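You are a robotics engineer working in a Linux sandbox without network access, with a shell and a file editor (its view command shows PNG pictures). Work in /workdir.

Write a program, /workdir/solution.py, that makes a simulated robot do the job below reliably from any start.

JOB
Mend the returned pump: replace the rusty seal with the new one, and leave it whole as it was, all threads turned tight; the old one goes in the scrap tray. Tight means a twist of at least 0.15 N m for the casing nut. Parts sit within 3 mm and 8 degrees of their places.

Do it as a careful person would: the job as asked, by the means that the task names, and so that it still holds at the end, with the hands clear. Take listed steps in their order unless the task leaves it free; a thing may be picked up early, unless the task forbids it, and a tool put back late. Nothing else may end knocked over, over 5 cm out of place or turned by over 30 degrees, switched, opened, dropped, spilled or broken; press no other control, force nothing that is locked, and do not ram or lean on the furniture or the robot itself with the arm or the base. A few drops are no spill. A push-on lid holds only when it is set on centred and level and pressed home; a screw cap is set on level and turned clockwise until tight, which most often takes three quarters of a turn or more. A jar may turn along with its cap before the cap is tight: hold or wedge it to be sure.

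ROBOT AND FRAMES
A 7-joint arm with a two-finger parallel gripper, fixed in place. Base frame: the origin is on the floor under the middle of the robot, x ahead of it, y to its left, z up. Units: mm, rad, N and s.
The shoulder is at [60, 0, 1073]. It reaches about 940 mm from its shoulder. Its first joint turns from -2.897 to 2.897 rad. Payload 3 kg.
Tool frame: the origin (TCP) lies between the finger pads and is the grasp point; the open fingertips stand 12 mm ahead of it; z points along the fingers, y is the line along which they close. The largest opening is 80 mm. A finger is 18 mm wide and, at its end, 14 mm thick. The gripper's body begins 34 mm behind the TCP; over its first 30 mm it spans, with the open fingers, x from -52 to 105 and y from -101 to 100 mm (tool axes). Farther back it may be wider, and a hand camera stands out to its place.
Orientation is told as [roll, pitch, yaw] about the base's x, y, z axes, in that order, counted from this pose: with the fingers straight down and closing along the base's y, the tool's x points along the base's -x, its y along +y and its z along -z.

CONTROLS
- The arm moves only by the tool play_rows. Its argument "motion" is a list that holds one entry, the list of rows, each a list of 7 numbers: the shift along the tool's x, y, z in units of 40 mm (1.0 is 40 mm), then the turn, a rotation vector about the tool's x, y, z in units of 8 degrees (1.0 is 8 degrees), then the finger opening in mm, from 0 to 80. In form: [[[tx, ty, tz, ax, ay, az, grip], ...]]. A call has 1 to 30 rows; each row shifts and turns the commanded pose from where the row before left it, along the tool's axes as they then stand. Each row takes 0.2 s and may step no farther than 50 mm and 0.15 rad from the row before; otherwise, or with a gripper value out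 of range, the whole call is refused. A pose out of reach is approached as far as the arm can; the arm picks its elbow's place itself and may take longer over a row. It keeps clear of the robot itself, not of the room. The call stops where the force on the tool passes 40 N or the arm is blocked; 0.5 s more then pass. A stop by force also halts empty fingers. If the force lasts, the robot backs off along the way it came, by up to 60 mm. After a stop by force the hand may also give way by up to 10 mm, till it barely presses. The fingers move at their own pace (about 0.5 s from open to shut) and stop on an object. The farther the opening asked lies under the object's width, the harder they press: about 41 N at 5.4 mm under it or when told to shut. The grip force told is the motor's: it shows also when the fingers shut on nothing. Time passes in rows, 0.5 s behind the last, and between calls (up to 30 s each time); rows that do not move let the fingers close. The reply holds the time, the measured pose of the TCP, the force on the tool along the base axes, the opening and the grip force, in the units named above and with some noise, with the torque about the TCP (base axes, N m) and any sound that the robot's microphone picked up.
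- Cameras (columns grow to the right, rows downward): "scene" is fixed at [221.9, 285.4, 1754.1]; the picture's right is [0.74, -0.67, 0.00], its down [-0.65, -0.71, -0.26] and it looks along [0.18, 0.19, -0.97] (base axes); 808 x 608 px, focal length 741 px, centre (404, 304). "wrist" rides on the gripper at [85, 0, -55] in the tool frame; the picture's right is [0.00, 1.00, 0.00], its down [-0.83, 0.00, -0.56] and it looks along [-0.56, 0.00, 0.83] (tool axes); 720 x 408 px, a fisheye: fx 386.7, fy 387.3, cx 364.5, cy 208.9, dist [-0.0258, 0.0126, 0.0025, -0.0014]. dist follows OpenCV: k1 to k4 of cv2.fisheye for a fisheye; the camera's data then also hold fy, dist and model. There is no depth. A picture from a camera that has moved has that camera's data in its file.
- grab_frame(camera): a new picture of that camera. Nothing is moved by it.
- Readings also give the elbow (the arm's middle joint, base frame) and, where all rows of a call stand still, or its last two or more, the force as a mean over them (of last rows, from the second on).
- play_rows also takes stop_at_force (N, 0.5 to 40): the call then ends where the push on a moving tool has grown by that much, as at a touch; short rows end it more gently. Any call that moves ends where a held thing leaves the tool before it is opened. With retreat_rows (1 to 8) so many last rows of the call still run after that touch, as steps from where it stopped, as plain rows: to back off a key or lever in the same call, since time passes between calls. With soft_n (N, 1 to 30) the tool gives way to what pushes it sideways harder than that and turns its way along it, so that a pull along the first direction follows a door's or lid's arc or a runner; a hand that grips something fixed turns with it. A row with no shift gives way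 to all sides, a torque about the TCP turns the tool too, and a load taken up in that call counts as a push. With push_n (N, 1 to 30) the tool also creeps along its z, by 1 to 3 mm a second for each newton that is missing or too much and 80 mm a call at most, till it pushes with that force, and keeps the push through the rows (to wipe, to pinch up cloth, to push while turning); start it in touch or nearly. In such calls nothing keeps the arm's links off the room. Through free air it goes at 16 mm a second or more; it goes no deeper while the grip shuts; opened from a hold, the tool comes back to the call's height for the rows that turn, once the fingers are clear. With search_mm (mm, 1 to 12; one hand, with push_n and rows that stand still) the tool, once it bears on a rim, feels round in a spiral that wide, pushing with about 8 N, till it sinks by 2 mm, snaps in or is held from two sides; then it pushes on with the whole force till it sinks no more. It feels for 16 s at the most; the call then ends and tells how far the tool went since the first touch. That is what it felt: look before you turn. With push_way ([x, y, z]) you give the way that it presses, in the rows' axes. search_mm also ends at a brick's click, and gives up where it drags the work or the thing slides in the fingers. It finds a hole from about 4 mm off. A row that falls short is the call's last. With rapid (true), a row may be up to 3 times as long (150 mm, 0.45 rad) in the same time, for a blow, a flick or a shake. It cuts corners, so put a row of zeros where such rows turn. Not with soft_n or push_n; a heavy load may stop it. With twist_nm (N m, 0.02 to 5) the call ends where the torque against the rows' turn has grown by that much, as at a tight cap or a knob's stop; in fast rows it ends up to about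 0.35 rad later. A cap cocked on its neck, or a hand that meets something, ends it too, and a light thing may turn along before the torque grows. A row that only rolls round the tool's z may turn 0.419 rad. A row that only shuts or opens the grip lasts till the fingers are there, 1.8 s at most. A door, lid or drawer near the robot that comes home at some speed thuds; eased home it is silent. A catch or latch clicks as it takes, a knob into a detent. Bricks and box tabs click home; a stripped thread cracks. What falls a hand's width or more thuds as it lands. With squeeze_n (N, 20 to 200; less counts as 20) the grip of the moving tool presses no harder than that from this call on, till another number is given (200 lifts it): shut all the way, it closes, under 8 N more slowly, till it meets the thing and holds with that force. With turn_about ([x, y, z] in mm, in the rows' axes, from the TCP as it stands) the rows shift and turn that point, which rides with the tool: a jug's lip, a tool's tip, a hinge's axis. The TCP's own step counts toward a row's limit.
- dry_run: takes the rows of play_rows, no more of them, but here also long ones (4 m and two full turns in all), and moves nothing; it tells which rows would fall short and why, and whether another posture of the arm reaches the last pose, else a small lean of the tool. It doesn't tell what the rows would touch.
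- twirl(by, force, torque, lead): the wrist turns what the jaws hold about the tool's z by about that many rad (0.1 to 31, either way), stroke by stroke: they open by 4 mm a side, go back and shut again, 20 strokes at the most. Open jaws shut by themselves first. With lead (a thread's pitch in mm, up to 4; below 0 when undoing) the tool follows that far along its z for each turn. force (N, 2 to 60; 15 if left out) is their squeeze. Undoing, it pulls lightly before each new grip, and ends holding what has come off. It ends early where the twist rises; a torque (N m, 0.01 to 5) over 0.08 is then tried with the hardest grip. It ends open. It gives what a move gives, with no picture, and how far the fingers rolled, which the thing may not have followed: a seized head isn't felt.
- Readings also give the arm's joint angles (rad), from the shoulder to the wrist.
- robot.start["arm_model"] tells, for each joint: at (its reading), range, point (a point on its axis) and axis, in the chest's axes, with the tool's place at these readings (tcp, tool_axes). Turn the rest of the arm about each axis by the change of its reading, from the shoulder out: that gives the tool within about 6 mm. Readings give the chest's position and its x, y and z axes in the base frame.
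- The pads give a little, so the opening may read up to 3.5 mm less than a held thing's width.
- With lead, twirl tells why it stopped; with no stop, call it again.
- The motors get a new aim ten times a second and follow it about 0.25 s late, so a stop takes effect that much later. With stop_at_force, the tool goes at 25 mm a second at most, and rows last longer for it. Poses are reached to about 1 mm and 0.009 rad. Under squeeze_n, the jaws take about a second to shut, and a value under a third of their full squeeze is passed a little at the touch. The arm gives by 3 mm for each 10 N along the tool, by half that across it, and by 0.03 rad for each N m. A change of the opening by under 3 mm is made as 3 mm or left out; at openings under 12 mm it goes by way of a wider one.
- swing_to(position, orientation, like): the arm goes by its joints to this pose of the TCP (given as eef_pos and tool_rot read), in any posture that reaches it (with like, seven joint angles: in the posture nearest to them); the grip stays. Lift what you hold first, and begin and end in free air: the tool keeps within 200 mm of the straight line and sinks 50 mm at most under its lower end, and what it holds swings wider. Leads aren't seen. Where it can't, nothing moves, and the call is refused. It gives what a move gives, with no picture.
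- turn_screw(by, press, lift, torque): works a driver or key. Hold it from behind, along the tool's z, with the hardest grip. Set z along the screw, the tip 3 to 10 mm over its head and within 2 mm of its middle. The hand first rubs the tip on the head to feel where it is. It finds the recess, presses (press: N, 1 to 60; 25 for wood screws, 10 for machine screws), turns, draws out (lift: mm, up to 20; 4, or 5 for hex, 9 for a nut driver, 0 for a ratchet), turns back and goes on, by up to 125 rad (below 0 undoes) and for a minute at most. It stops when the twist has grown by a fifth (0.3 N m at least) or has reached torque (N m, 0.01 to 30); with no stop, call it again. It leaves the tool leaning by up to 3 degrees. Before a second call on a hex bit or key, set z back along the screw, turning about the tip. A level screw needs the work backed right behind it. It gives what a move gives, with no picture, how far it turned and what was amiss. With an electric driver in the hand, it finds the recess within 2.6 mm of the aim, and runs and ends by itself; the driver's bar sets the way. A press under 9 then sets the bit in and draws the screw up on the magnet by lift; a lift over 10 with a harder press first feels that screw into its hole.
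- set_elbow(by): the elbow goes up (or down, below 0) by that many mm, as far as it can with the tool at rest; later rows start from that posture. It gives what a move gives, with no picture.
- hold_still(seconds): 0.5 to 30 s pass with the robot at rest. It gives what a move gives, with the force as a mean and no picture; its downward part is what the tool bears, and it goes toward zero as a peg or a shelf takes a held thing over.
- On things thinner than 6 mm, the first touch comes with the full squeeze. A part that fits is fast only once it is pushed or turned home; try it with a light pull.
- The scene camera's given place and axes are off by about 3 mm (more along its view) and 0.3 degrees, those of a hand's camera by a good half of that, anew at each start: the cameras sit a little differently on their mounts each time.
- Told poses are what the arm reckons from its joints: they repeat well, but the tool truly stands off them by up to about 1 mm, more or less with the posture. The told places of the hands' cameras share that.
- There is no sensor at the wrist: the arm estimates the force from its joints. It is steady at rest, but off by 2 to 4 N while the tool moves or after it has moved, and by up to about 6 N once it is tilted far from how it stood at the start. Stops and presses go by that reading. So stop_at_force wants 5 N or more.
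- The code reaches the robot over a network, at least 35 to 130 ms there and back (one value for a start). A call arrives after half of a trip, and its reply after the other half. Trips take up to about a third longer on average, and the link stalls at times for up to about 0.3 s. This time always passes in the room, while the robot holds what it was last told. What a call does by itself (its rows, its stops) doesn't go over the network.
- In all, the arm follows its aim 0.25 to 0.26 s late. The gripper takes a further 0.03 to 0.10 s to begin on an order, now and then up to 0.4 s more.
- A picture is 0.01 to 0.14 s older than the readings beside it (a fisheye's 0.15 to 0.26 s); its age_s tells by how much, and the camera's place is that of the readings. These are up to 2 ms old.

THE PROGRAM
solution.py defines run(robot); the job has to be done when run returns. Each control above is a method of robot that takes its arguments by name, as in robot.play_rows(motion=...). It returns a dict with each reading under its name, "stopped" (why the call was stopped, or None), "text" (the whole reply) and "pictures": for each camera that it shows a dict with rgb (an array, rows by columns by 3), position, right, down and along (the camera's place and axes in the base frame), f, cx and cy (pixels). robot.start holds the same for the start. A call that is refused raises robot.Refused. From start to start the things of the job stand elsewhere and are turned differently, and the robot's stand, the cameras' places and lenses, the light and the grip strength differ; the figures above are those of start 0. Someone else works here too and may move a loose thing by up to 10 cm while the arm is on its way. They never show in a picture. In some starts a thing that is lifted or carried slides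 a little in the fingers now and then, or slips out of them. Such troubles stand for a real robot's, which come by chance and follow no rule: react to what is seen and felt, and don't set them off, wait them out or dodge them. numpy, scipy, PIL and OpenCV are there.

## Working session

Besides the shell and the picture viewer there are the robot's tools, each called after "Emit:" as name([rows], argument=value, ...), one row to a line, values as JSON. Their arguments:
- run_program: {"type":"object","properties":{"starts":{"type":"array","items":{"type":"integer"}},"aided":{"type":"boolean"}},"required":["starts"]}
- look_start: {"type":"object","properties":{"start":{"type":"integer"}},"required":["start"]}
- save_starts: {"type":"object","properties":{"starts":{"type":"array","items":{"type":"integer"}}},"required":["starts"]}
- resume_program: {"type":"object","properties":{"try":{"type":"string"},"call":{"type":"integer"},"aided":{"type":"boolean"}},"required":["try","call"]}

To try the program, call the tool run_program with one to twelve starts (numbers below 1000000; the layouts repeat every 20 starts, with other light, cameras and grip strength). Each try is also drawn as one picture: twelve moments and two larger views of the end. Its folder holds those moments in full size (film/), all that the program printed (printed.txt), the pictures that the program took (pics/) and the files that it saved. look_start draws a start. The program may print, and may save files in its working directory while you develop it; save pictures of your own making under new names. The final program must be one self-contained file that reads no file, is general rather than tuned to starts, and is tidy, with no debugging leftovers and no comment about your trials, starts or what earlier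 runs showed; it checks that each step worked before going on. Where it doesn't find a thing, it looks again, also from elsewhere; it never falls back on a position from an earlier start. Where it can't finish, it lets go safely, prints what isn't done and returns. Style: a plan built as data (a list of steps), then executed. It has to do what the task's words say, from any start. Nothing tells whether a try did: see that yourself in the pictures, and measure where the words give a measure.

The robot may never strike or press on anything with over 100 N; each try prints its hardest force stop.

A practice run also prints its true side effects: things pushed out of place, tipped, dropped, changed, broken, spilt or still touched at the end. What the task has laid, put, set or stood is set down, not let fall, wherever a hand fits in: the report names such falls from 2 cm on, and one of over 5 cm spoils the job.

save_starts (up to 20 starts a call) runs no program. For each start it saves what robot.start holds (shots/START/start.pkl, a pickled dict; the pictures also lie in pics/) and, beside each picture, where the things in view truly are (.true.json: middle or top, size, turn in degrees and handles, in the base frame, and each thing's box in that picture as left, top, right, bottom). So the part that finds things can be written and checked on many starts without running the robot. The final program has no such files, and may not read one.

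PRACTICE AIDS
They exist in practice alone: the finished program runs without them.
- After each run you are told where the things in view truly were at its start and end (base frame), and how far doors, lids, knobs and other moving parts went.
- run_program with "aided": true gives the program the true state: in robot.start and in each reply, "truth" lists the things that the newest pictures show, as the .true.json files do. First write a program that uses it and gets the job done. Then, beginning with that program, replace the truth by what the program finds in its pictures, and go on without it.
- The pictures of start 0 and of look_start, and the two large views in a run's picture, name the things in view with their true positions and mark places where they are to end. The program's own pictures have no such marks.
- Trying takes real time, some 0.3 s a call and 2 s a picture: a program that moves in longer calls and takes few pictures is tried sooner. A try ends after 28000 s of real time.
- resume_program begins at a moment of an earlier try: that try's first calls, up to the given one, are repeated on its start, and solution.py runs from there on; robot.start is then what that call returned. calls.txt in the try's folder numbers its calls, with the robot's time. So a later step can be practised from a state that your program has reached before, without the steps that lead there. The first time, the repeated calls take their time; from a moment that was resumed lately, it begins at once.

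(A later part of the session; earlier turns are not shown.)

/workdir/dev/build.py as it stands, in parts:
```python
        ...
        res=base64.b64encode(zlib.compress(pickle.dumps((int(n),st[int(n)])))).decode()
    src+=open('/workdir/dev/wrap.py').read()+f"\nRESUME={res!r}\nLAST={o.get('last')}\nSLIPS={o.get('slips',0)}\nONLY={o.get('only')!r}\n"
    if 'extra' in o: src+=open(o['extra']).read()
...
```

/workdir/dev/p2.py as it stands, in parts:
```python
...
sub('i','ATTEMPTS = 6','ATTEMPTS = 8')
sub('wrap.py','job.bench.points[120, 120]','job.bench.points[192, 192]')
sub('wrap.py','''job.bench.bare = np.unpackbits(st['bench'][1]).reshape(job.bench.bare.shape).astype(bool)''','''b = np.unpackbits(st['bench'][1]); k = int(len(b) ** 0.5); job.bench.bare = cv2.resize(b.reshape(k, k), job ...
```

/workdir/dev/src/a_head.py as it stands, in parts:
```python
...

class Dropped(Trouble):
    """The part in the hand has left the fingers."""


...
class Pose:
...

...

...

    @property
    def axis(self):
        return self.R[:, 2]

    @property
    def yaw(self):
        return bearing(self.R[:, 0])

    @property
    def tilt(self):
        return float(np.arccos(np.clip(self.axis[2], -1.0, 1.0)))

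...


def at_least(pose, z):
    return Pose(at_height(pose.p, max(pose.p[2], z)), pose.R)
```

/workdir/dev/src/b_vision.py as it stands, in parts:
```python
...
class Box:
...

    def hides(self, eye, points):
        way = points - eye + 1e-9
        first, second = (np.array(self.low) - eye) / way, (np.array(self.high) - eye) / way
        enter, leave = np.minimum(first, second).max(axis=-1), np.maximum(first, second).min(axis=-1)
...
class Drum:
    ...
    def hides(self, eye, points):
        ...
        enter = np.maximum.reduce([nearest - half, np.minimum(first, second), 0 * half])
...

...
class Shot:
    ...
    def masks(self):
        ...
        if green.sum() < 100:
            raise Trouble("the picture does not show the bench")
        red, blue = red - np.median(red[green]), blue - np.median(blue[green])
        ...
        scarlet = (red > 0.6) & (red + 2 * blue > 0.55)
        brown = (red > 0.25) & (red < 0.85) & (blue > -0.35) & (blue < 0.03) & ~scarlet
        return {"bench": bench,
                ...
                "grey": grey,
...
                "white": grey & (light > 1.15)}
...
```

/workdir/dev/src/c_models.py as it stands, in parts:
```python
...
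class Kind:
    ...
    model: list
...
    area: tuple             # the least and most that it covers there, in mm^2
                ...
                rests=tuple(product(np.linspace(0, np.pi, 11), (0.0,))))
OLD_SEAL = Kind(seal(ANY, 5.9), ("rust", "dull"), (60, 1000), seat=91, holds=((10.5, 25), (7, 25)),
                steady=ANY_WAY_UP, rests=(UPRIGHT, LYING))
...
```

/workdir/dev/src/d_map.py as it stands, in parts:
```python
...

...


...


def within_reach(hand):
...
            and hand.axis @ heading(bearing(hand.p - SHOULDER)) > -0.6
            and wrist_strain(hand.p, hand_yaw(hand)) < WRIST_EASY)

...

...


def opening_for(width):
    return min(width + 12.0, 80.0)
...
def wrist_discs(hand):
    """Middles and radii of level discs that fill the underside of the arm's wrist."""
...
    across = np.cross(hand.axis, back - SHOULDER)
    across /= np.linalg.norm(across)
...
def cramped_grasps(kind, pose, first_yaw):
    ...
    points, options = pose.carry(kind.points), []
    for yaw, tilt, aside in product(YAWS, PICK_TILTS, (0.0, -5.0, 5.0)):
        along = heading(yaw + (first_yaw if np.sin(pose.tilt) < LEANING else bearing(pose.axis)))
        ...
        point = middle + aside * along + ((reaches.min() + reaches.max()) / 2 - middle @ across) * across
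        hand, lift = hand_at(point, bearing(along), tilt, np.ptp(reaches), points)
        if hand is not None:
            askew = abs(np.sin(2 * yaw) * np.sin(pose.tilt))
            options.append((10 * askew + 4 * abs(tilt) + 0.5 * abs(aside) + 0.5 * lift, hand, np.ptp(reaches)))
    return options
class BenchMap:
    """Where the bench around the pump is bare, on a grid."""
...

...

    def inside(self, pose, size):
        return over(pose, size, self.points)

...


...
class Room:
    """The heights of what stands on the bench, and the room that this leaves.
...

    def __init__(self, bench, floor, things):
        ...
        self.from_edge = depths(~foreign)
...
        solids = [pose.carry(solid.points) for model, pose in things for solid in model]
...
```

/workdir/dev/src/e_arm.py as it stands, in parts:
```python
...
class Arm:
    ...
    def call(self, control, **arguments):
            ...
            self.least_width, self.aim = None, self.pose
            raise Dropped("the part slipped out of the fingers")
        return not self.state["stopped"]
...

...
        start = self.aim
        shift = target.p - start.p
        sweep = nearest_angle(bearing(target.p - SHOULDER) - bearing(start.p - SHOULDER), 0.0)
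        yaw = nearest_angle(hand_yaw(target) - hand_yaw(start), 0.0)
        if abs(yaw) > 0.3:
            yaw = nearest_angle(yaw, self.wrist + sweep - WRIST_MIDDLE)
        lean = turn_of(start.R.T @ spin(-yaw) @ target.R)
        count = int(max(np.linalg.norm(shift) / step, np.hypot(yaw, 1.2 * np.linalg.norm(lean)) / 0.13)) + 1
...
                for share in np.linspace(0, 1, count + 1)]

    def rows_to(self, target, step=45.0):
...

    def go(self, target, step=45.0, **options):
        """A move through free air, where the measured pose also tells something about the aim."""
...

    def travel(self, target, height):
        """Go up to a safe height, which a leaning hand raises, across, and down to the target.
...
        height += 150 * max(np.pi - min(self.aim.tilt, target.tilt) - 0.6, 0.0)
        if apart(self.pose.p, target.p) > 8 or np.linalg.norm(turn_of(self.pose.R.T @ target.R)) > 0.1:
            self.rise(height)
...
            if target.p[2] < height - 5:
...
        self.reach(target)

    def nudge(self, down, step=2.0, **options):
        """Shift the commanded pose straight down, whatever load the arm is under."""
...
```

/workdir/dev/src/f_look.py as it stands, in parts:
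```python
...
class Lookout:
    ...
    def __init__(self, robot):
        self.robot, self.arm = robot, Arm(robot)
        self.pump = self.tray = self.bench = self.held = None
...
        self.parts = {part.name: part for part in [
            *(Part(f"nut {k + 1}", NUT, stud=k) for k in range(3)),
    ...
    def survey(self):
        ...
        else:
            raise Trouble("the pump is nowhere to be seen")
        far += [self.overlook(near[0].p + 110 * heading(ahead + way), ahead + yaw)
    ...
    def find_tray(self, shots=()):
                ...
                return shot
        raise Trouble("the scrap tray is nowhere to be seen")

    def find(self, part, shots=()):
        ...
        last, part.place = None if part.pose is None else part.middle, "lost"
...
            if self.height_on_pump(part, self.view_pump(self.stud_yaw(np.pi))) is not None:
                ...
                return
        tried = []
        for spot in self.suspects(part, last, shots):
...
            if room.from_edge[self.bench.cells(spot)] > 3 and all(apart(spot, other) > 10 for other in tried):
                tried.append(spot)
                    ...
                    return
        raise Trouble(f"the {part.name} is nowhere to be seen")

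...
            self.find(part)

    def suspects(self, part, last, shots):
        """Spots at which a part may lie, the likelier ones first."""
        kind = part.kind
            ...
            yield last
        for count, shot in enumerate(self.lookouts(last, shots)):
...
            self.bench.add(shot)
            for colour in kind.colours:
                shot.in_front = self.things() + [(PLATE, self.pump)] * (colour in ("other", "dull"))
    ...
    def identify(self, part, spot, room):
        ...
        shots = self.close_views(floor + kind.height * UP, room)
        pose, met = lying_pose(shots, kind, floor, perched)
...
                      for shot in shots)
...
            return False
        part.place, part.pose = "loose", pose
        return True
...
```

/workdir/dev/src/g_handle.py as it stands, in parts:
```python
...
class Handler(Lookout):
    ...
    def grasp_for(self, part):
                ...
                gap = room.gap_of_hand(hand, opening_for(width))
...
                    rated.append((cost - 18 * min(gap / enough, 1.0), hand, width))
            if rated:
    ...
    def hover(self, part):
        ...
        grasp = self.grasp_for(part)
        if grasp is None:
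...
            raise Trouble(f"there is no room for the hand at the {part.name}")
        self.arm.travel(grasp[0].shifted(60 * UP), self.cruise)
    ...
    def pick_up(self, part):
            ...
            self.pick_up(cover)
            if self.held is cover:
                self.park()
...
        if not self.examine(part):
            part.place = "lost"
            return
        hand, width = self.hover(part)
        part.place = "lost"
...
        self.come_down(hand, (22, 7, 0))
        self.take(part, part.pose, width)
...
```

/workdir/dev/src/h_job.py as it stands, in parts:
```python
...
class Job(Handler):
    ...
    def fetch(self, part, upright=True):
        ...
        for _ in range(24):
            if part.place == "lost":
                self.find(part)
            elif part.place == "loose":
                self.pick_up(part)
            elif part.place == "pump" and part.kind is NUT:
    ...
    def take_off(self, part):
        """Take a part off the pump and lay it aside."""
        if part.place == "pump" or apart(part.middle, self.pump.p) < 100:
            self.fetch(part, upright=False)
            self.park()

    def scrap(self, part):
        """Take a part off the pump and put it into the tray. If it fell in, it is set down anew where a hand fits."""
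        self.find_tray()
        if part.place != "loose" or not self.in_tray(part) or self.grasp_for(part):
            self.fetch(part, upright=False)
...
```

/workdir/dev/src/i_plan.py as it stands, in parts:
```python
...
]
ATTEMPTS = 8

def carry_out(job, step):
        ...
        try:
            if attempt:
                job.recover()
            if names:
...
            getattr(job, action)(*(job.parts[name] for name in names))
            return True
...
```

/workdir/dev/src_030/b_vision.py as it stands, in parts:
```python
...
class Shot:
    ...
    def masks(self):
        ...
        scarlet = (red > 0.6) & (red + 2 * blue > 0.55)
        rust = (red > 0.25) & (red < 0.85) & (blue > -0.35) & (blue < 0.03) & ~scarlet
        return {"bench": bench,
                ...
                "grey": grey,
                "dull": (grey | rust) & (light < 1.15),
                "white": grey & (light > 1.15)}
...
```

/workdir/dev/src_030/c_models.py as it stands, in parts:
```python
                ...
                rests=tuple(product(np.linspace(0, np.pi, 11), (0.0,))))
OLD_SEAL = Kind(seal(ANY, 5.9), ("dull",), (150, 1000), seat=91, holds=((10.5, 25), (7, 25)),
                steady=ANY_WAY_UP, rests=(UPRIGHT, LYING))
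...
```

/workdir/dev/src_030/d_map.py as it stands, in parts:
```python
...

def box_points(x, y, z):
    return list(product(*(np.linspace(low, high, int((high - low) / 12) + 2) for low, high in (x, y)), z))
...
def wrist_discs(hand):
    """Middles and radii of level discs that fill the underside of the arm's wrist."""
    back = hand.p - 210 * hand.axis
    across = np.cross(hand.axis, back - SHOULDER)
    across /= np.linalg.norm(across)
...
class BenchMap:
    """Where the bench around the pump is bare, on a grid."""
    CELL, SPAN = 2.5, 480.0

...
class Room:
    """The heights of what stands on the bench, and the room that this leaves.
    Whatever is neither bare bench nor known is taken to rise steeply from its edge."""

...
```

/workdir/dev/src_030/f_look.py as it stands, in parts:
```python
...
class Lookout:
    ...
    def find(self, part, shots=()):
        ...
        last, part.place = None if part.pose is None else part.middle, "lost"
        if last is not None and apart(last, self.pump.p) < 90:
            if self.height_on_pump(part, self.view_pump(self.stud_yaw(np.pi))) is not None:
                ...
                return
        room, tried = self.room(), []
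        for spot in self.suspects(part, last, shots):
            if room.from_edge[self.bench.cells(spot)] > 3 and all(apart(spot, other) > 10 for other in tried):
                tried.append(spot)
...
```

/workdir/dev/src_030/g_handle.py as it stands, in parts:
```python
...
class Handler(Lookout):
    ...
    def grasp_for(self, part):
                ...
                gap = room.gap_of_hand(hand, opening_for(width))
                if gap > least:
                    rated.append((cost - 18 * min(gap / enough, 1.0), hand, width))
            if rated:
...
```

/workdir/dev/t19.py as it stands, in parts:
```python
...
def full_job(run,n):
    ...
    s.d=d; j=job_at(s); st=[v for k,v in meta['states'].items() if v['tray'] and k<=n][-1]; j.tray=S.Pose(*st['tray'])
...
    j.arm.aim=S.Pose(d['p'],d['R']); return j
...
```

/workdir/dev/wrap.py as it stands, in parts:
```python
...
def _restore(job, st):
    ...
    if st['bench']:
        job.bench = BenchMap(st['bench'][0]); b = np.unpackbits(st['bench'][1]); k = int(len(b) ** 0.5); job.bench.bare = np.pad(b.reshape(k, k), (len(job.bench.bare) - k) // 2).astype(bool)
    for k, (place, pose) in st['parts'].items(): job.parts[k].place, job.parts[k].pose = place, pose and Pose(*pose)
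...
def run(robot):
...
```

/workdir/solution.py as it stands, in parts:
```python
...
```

```bash
cd /workdir/dev && cat ed.py && cat > p7.py <<'EOF'
from ed import *
# a drum hides only what lies between the point and the eye
sub('b','''        return enter < np.minimum(nearest + half, np.maximum(first, second))''',
        '''        return enter < np.minimum(nearest + half, np.maximum(first, second)).clip(max=1.0)''')
sub('b','''    def hides(self, eye, points):
        way = points - eye + 1e-9
''','''    @property
    def skin(self):
        """Points all over the faces."""
        grid = np.array(list(product(*(np.linspace(low, high, int((high - low) / 11) + 2)
                                       for low, high in zip(self.low, self.high)))))
        return grid[np.any((grid == self.low) | (grid == self.high), axis=1)]

    def hides(self, eye, points):
        way = points - eye + 1e-9
''')
sub('b','''                "dull": (grey | rust) & (light < 1.15),''','''                "rust": brown & (red > 0.48),
                "dull": (grey | brown) & (light < 1.15),''')
sub('b','''        rust = (red > 0.25) & (red < 0.85)''','''        brown = (red > 0.25) & (red < 0.85)''')
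sub('c','''OLD_SEAL = Kind(seal(ANY, 5.9), ("dull",), (150, 1000)''','''OLD_SEAL = Kind(seal(ANY, 5.9), ("rust", "dull"), (60, 1000)''')
sub('c','''    colours: tuple          # the masks in which it is spotted''','''    colours: tuple          # the masks in which it is spotted, the telling one first''')
between('d','def box_points','def opening_for','''HAND_BODY = np.concatenate([box.skin for box in (
    Box((-17, -101, -50), (17, 101, -34)), Box((-31, -103, -100), (31, 103, -50)), Box((-52, -45, -82), (-29, 45, -44)),
    Box((30, -25, -82), (105, 25, -48)), Box((-50, -50, -170), (95, 50, -105)))])
FINGER = np.concatenate([Box((-9, 0, -9), (9, 14, 12)).skin, Box((-11, 0, -34), (11, 28, -12)).skin])


''')
sub('d','''def within_reach(hand):
    wrist = hand.p - 210 * hand.axis
    return (np.linalg.norm(wrist - SHOULDER) < 772 and apart(wrist, SHOULDER) > 230
''','''def wrist_of(hand):
    return hand.p - 210 * hand.axis


def too_far(hand):
    return np.linalg.norm(wrist_of(hand) - SHOULDER) > 772


def within_reach(hand):
    return (not too_far(hand) and apart(wrist_of(hand), SHOULDER) > 230
''')
sub('d','''    back = hand.p - 210 * hand.axis
''','''    back = wrist_of(hand)
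''')
sub('d','CELL, SPAN = 2.5, 480.0','CELL, SPAN = 2.5, 640.0')
sub('d','''    def inside(self, pose, size):
        return over(pose, size, self.points)
''','''    def inside(self, pose, size):
        return over(pose, size, self.points)

    def past_front(self):
        """Which cells lie beyond the bench's front edge, as seen from the robot."""
        offsets, distances = self.points - SHOULDER, self.distances(SHOULDER)
        degrees = np.degrees(np.arctan2(offsets[..., 1], offsets[..., 0])).astype(int)
        front = np.full(361, np.inf)
        np.minimum.at(front, degrees[self.bare], distances[self.bare])
        return distances > front[degrees]
''')
sub('d','''    Whatever is neither bare bench nor known is taken to rise steeply from its edge."""''',
        '''    Whatever is on or behind the bench and neither bare nor known is taken to rise steeply from its edge."""''')
sub('d','heights = 12.0 * foreign + 2.0 * depths(foreign)','heights = 12.0 * foreign + 2.0 * depths(foreign) * bench.past_front()')
between('e','    def rows_to','    def go(','''    def way_to(self, target, step=45.0):
        """Poses along a straight line; the hand turns the way that the wrist's range allows."""
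        start = self.aim
        shift = target.p - start.p
        sweep = nearest_angle(bearing(target.p - SHOULDER) - bearing(start.p - SHOULDER), 0.0)
        yaw = nearest_angle(hand_yaw(target) - hand_yaw(start), 0.0)
        if abs(yaw) > 0.3:
            yaw = nearest_angle(yaw, self.wrist + sweep - WRIST_MIDDLE)
        lean = turn_of(start.R.T @ spin(-yaw) @ target.R)
        count = int(max(np.linalg.norm(shift) / step, np.hypot(yaw, 1.2 * np.linalg.norm(lean)) / 0.13)) + 1
        return [Pose(start.p + shift * share, spin(yaw * share) @ start.R @ turn(lean * share))
                for share in np.linspace(0, 1, count + 1)]

    def rows_to(self, target, step=45.0):
        way = self.way_to(target, step)
        moves = [before.inverse() @ after for before, after in zip(way, way[1:])]
        return [[*(move.p / SHIFT_UNIT), *(turn_of(move.R) / TURN_UNIT), self.opening] for move in moves]

''')
between('e','    def travel','    def nudge','''    def travel(self, target, height):
        """Go up to a safe height, which a leaning hand raises, across, and down to the target.
        If the straight way is out of reach, the hand turns nearer to the robot."""
        height += 150 * max(np.pi - min(self.aim.tilt, target.tilt) - 0.6, 0.0)
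        if apart(self.pose.p, target.p) > 8 or np.linalg.norm(turn_of(self.pose.R.T @ target.R)) > 0.1:
            self.rise(height)
            above = at_least(target, height)
            if any(too_far(hand) for hand in self.way_to(above)[2:-2]):
                nearer = at_height(SHOULDER, above.p[2]) + 520 * heading(bearing(target.p - SHOULDER))
                self.reach(Pose(nearer, self.aim.R), within=20.0)
                self.reach(Pose(nearer, target.R), within=20.0)
            if target.p[2] < height - 5:
                self.reach(above, within=8.0)
        self.reach(target)

''')
sub('f','''        self.pump = self.tray = self.bench = self.held = None
''','''        self.pump = self.tray = self.bench = self.held = None
        self.failed_grasps = []
''')
sub('f','''        if last is not None and apart(last, self.pump.p) < 90:''','''        if last is not None and last[2] > self.level + 80:''')
sub('f','''        room, tried = self.room(), []
        for spot in self.suspects(part, last, shots):
            if room''','''        tried = []
        for spot in self.suspects(part, last, shots):
            room = self.room()
            if room''')
sub('f','''        for count, shot in enumerate(self.lookouts(last, shots)):
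''','''        for count, shot in enumerate(self.lookouts(last, shots)):
            shot.in_front = []
            self.bench.add(shot)
''')
sub('f','''    def suspects(self''','''    def find_missing(self):
        if self.tray is not None:
            for part in self.placed("lost"):
                self.find(part)

    def suspects(self''')
sub('f','''        pose, met = lying_pose(shots, kind, floor, perched)
        if not believable(shots, kind, pose, met) or self.overlaps(kind, pose):
            return False
''','''        pose, met = lying_pose(shots, kind, floor, perched)
        telling = any(shot.sample(shot.masks[kind.colours[0]], pose.carry(kind.points)[None]).mean() > 0.04
                      for shot in shots)
        if not (telling or kind is COVER) or not believable(shots, kind, pose, met) or self.overlaps(kind, pose):
            return False
''')
sub('g','''                if gap > least:
''','''                if gap > least and not any(alike(hand, other) for other in self.failed_grasps):
''')
sub('g','''        if grasp is None:
            part.place = "lost"
''','''        if grasp is None:
            part.place, self.failed_grasps = "lost", []
''')
sub('g','''        part.place = "lost"
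        self.come_down(hand, (22, 7, 0))
        self.take(part, part.pose, width)
''','''        part.place = "lost"
        self.failed_grasps.append(hand)
        self.come_down(hand, (22, 7, 0))
        self.take(part, part.pose, width)
        self.failed_grasps.clear()
''')
sub('g','''            if self.held is cover:
                self.park()
''','''            if self.held is cover:
                self.park()
            self.find_missing()
''')
sub('a','''def at_least(pose, z):''','''def alike(a, b):
    return np.linalg.norm(a.p - b.p) < 15 and np.linalg.norm(turn_of(a.R.T @ b.R)) < 0.3


def at_least(pose, z):''')
sub('h','''        """Take a part off the pump and lay it aside."""
        if part.place == "lost":
            self.find(part)
''','''        """Take a part off the pump and lay it aside."""
''')
sub('h','''        if part.place == "lost":
            self.find(part)
        self.find_tray()
''','''        self.find_tray()
''')
sub('i','''            if attempt:
                job.recover()
''','''            if attempt:
                job.recover()
            if names:
                job.find_missing()
''')
sub('f','''        if self.tray is not None:
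            for part in self.placed("lost"):
                self.find(part)
''','''        for part in self.placed("lost"):
            self.find(part)
''')
EOF
python3 p7.py && sed -i 's/job.bench.points\[192, 192\]/job.bench.points[len(job.bench.bare) \/\/ 2, len(job.bench.bare) \/\/ 2]/' wrap.py && python3 - <<'EOF'
import re
for f in ('/workdir/dev/t19.py','/workdir/dev/wrap.py'):
    s=open(f).read()
    s=s.replace("j.bench.bare=cv2.resize(b.reshape(k,k),j.bench.bare.shape,interpolation=0).astype(bool)","j.bench.bare=np.pad(b.reshape(k,k),(len(j.bench.bare)-k)//2).astype(bool)")
    s=s.replace("job.bench.bare = cv2.resize(b.reshape(k, k), job.bench.bare.shape, interpolation=cv2.INTER_NEAREST).astype(bool)","job.bench.bare = np.pad(b.reshape(k, k), (len(job.bench.bare) - k) // 2).astype(bool)")
    open(f,'w').write(s)
EOF
python3 t21.py | head -13; time python3 t22.py
```

```text
import glob
def sub(k,a,b,n=1):
    f=glob.glob(f'/workdir/dev/src/{k}_*.py')[0] if len(k)==1 else k
    s=open(f).read(); assert a in s,(f,a); assert n!=1 or s.count(a)==1,('multiple',f,a); open(f,'w').write(s.replace(a,b))
def between(k,a,b,new):
    """replace from the start of a up to (not including) b"""
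    f=glob.glob(f'/workdir/dev/src/{k}_*.py')[0] if len(k)==1 else k
    s=open(f).read(); i=s.index(a); j=len(s) if b is None else s.index(b,i+1); open(f,'w').write(s[:i]+new+s[j:])
grasps
   -0.0 -4.3 0.9 -0.01 ('hand', [330.0, 478.0, 827.0], [-52.0, 35.0, -72.0])
   -0.2 4.3 37.9 0.25 ('hand', [321.0, 439.0, 811.0], [-52.0, -15.0, -44.0])
   0.2 -5.8 33.4 -3.68 ('hand', [303.0, 467.0, 746.0], [9.0, -32.0, 12.0])
   -0.35 23.8 60.5 0.51 ('hand', [305.0, 430.0, 811.0], [-37.0, -25.0, -44.0])
   0.35 1.2 59.6 -3.68 ('hand', [296.0, 471.0, 746.0], [0.0, -32.0, 12.0])
   -0.5 6.2 83.3 -0.27 ('hand', [287.0, 468.0, 747.0], [-0.0, 26.0, 12.0])
   0.55 6.2 90.7 -3.41 ('hand', [287.0, 468.0, 747.0], [0.0, -26.0, 12.0])
   -0.6 18.9 113.9 -0.27 ('hand', [303.0, 483.0, 830.0], [-52.0, 45.0, -44.0])
   0.7 17.8 114.9 -2.63 ('hand', [314.0, 470.0, 862.0], [105.0, -5.0, -48.0])
   0.85 23.5 138.5 -2.37 ('hand', [307.0, 427.0, 756.0], [9.0, 33.0, 12.0])
   1.0 21.8 178.7 -2.37 ('hand', [198.0, 400.0, 755.0], [-52.0, -25.0, -63.0])
cramped_grasps
nut 1 t0 lean0.00 w22
nut 1 t90 lean0.35 w22 -> t21 f0; t0 lean0.00 w22
nut 1 t180 lean0.50 w22 -> t100 f0; t90 lean0.85 w22 -> t13 f0; t0 lean0.00 w22
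clip t0 lean0.00 w18
clip t90 lean0.70 w18 -> t90 f0; t90 lean0.85 w18 -> t18 f0; t0 lean0.00 w18
clip t180 lean0.85 w18 -> t100 f1; t90 lean0.85 w18 -> t18 f0; t0 lean0.00 w18
new seal t0 lean0.00 w25
new seal t90 lean0.35 w25 -> t21 f0; t0 lean0.00 w25
new seal t180 lean1.00 w25 -> t91 f0; t90 lean0.85 w25 -> t13 f0; t0 lean0.00 w25
rusty seal t0 lean0.00 w25
rusty seal t90 lean0.00 w25
impeller t0 lean0.00 w56
impeller t180 lean0.35 w56 -> t97 f0; t90 lean0.85 w56 -> t13 f0; t0 lean0.00 w56
impeller t34 lean0.70 w56 -> t3 f0; t0 lean0.00 w56
impeller t143 lean0.50 w56 -> t54 f0; t0 lean0.00 w56
cover t0 lean0.00 w26
cover NOROOM
cover t180 lean1.00 w68 -> t91 f0; t90 lean1.00 w26 -> t1 f0; t0 lean0.00 w26
cover t139 lean0.35 w68 -> t91 f0; t90 lean1.00 w26 -> t1 f0; t0 lean0.00 w26
cover t154 lean0.70 w68 -> t91 f0; t90 lean1.00 w26 -> t1 f0; t0 lean0.00 w26
cover t154 lean0.50 w68 -> t91 f0; t90 lean0.35 w68 -> t90 f0; t90 lean1.00 w26 -> t1 f0; t0 lean0.00 w26
cover t154 lean0.70 w68 -> t91 f0; t90 lean1.00 w26 -> t1 f0; t0 lean0.00 w26
real	0m26.682s
user	0m31.876s
sys	0m2.186s
```

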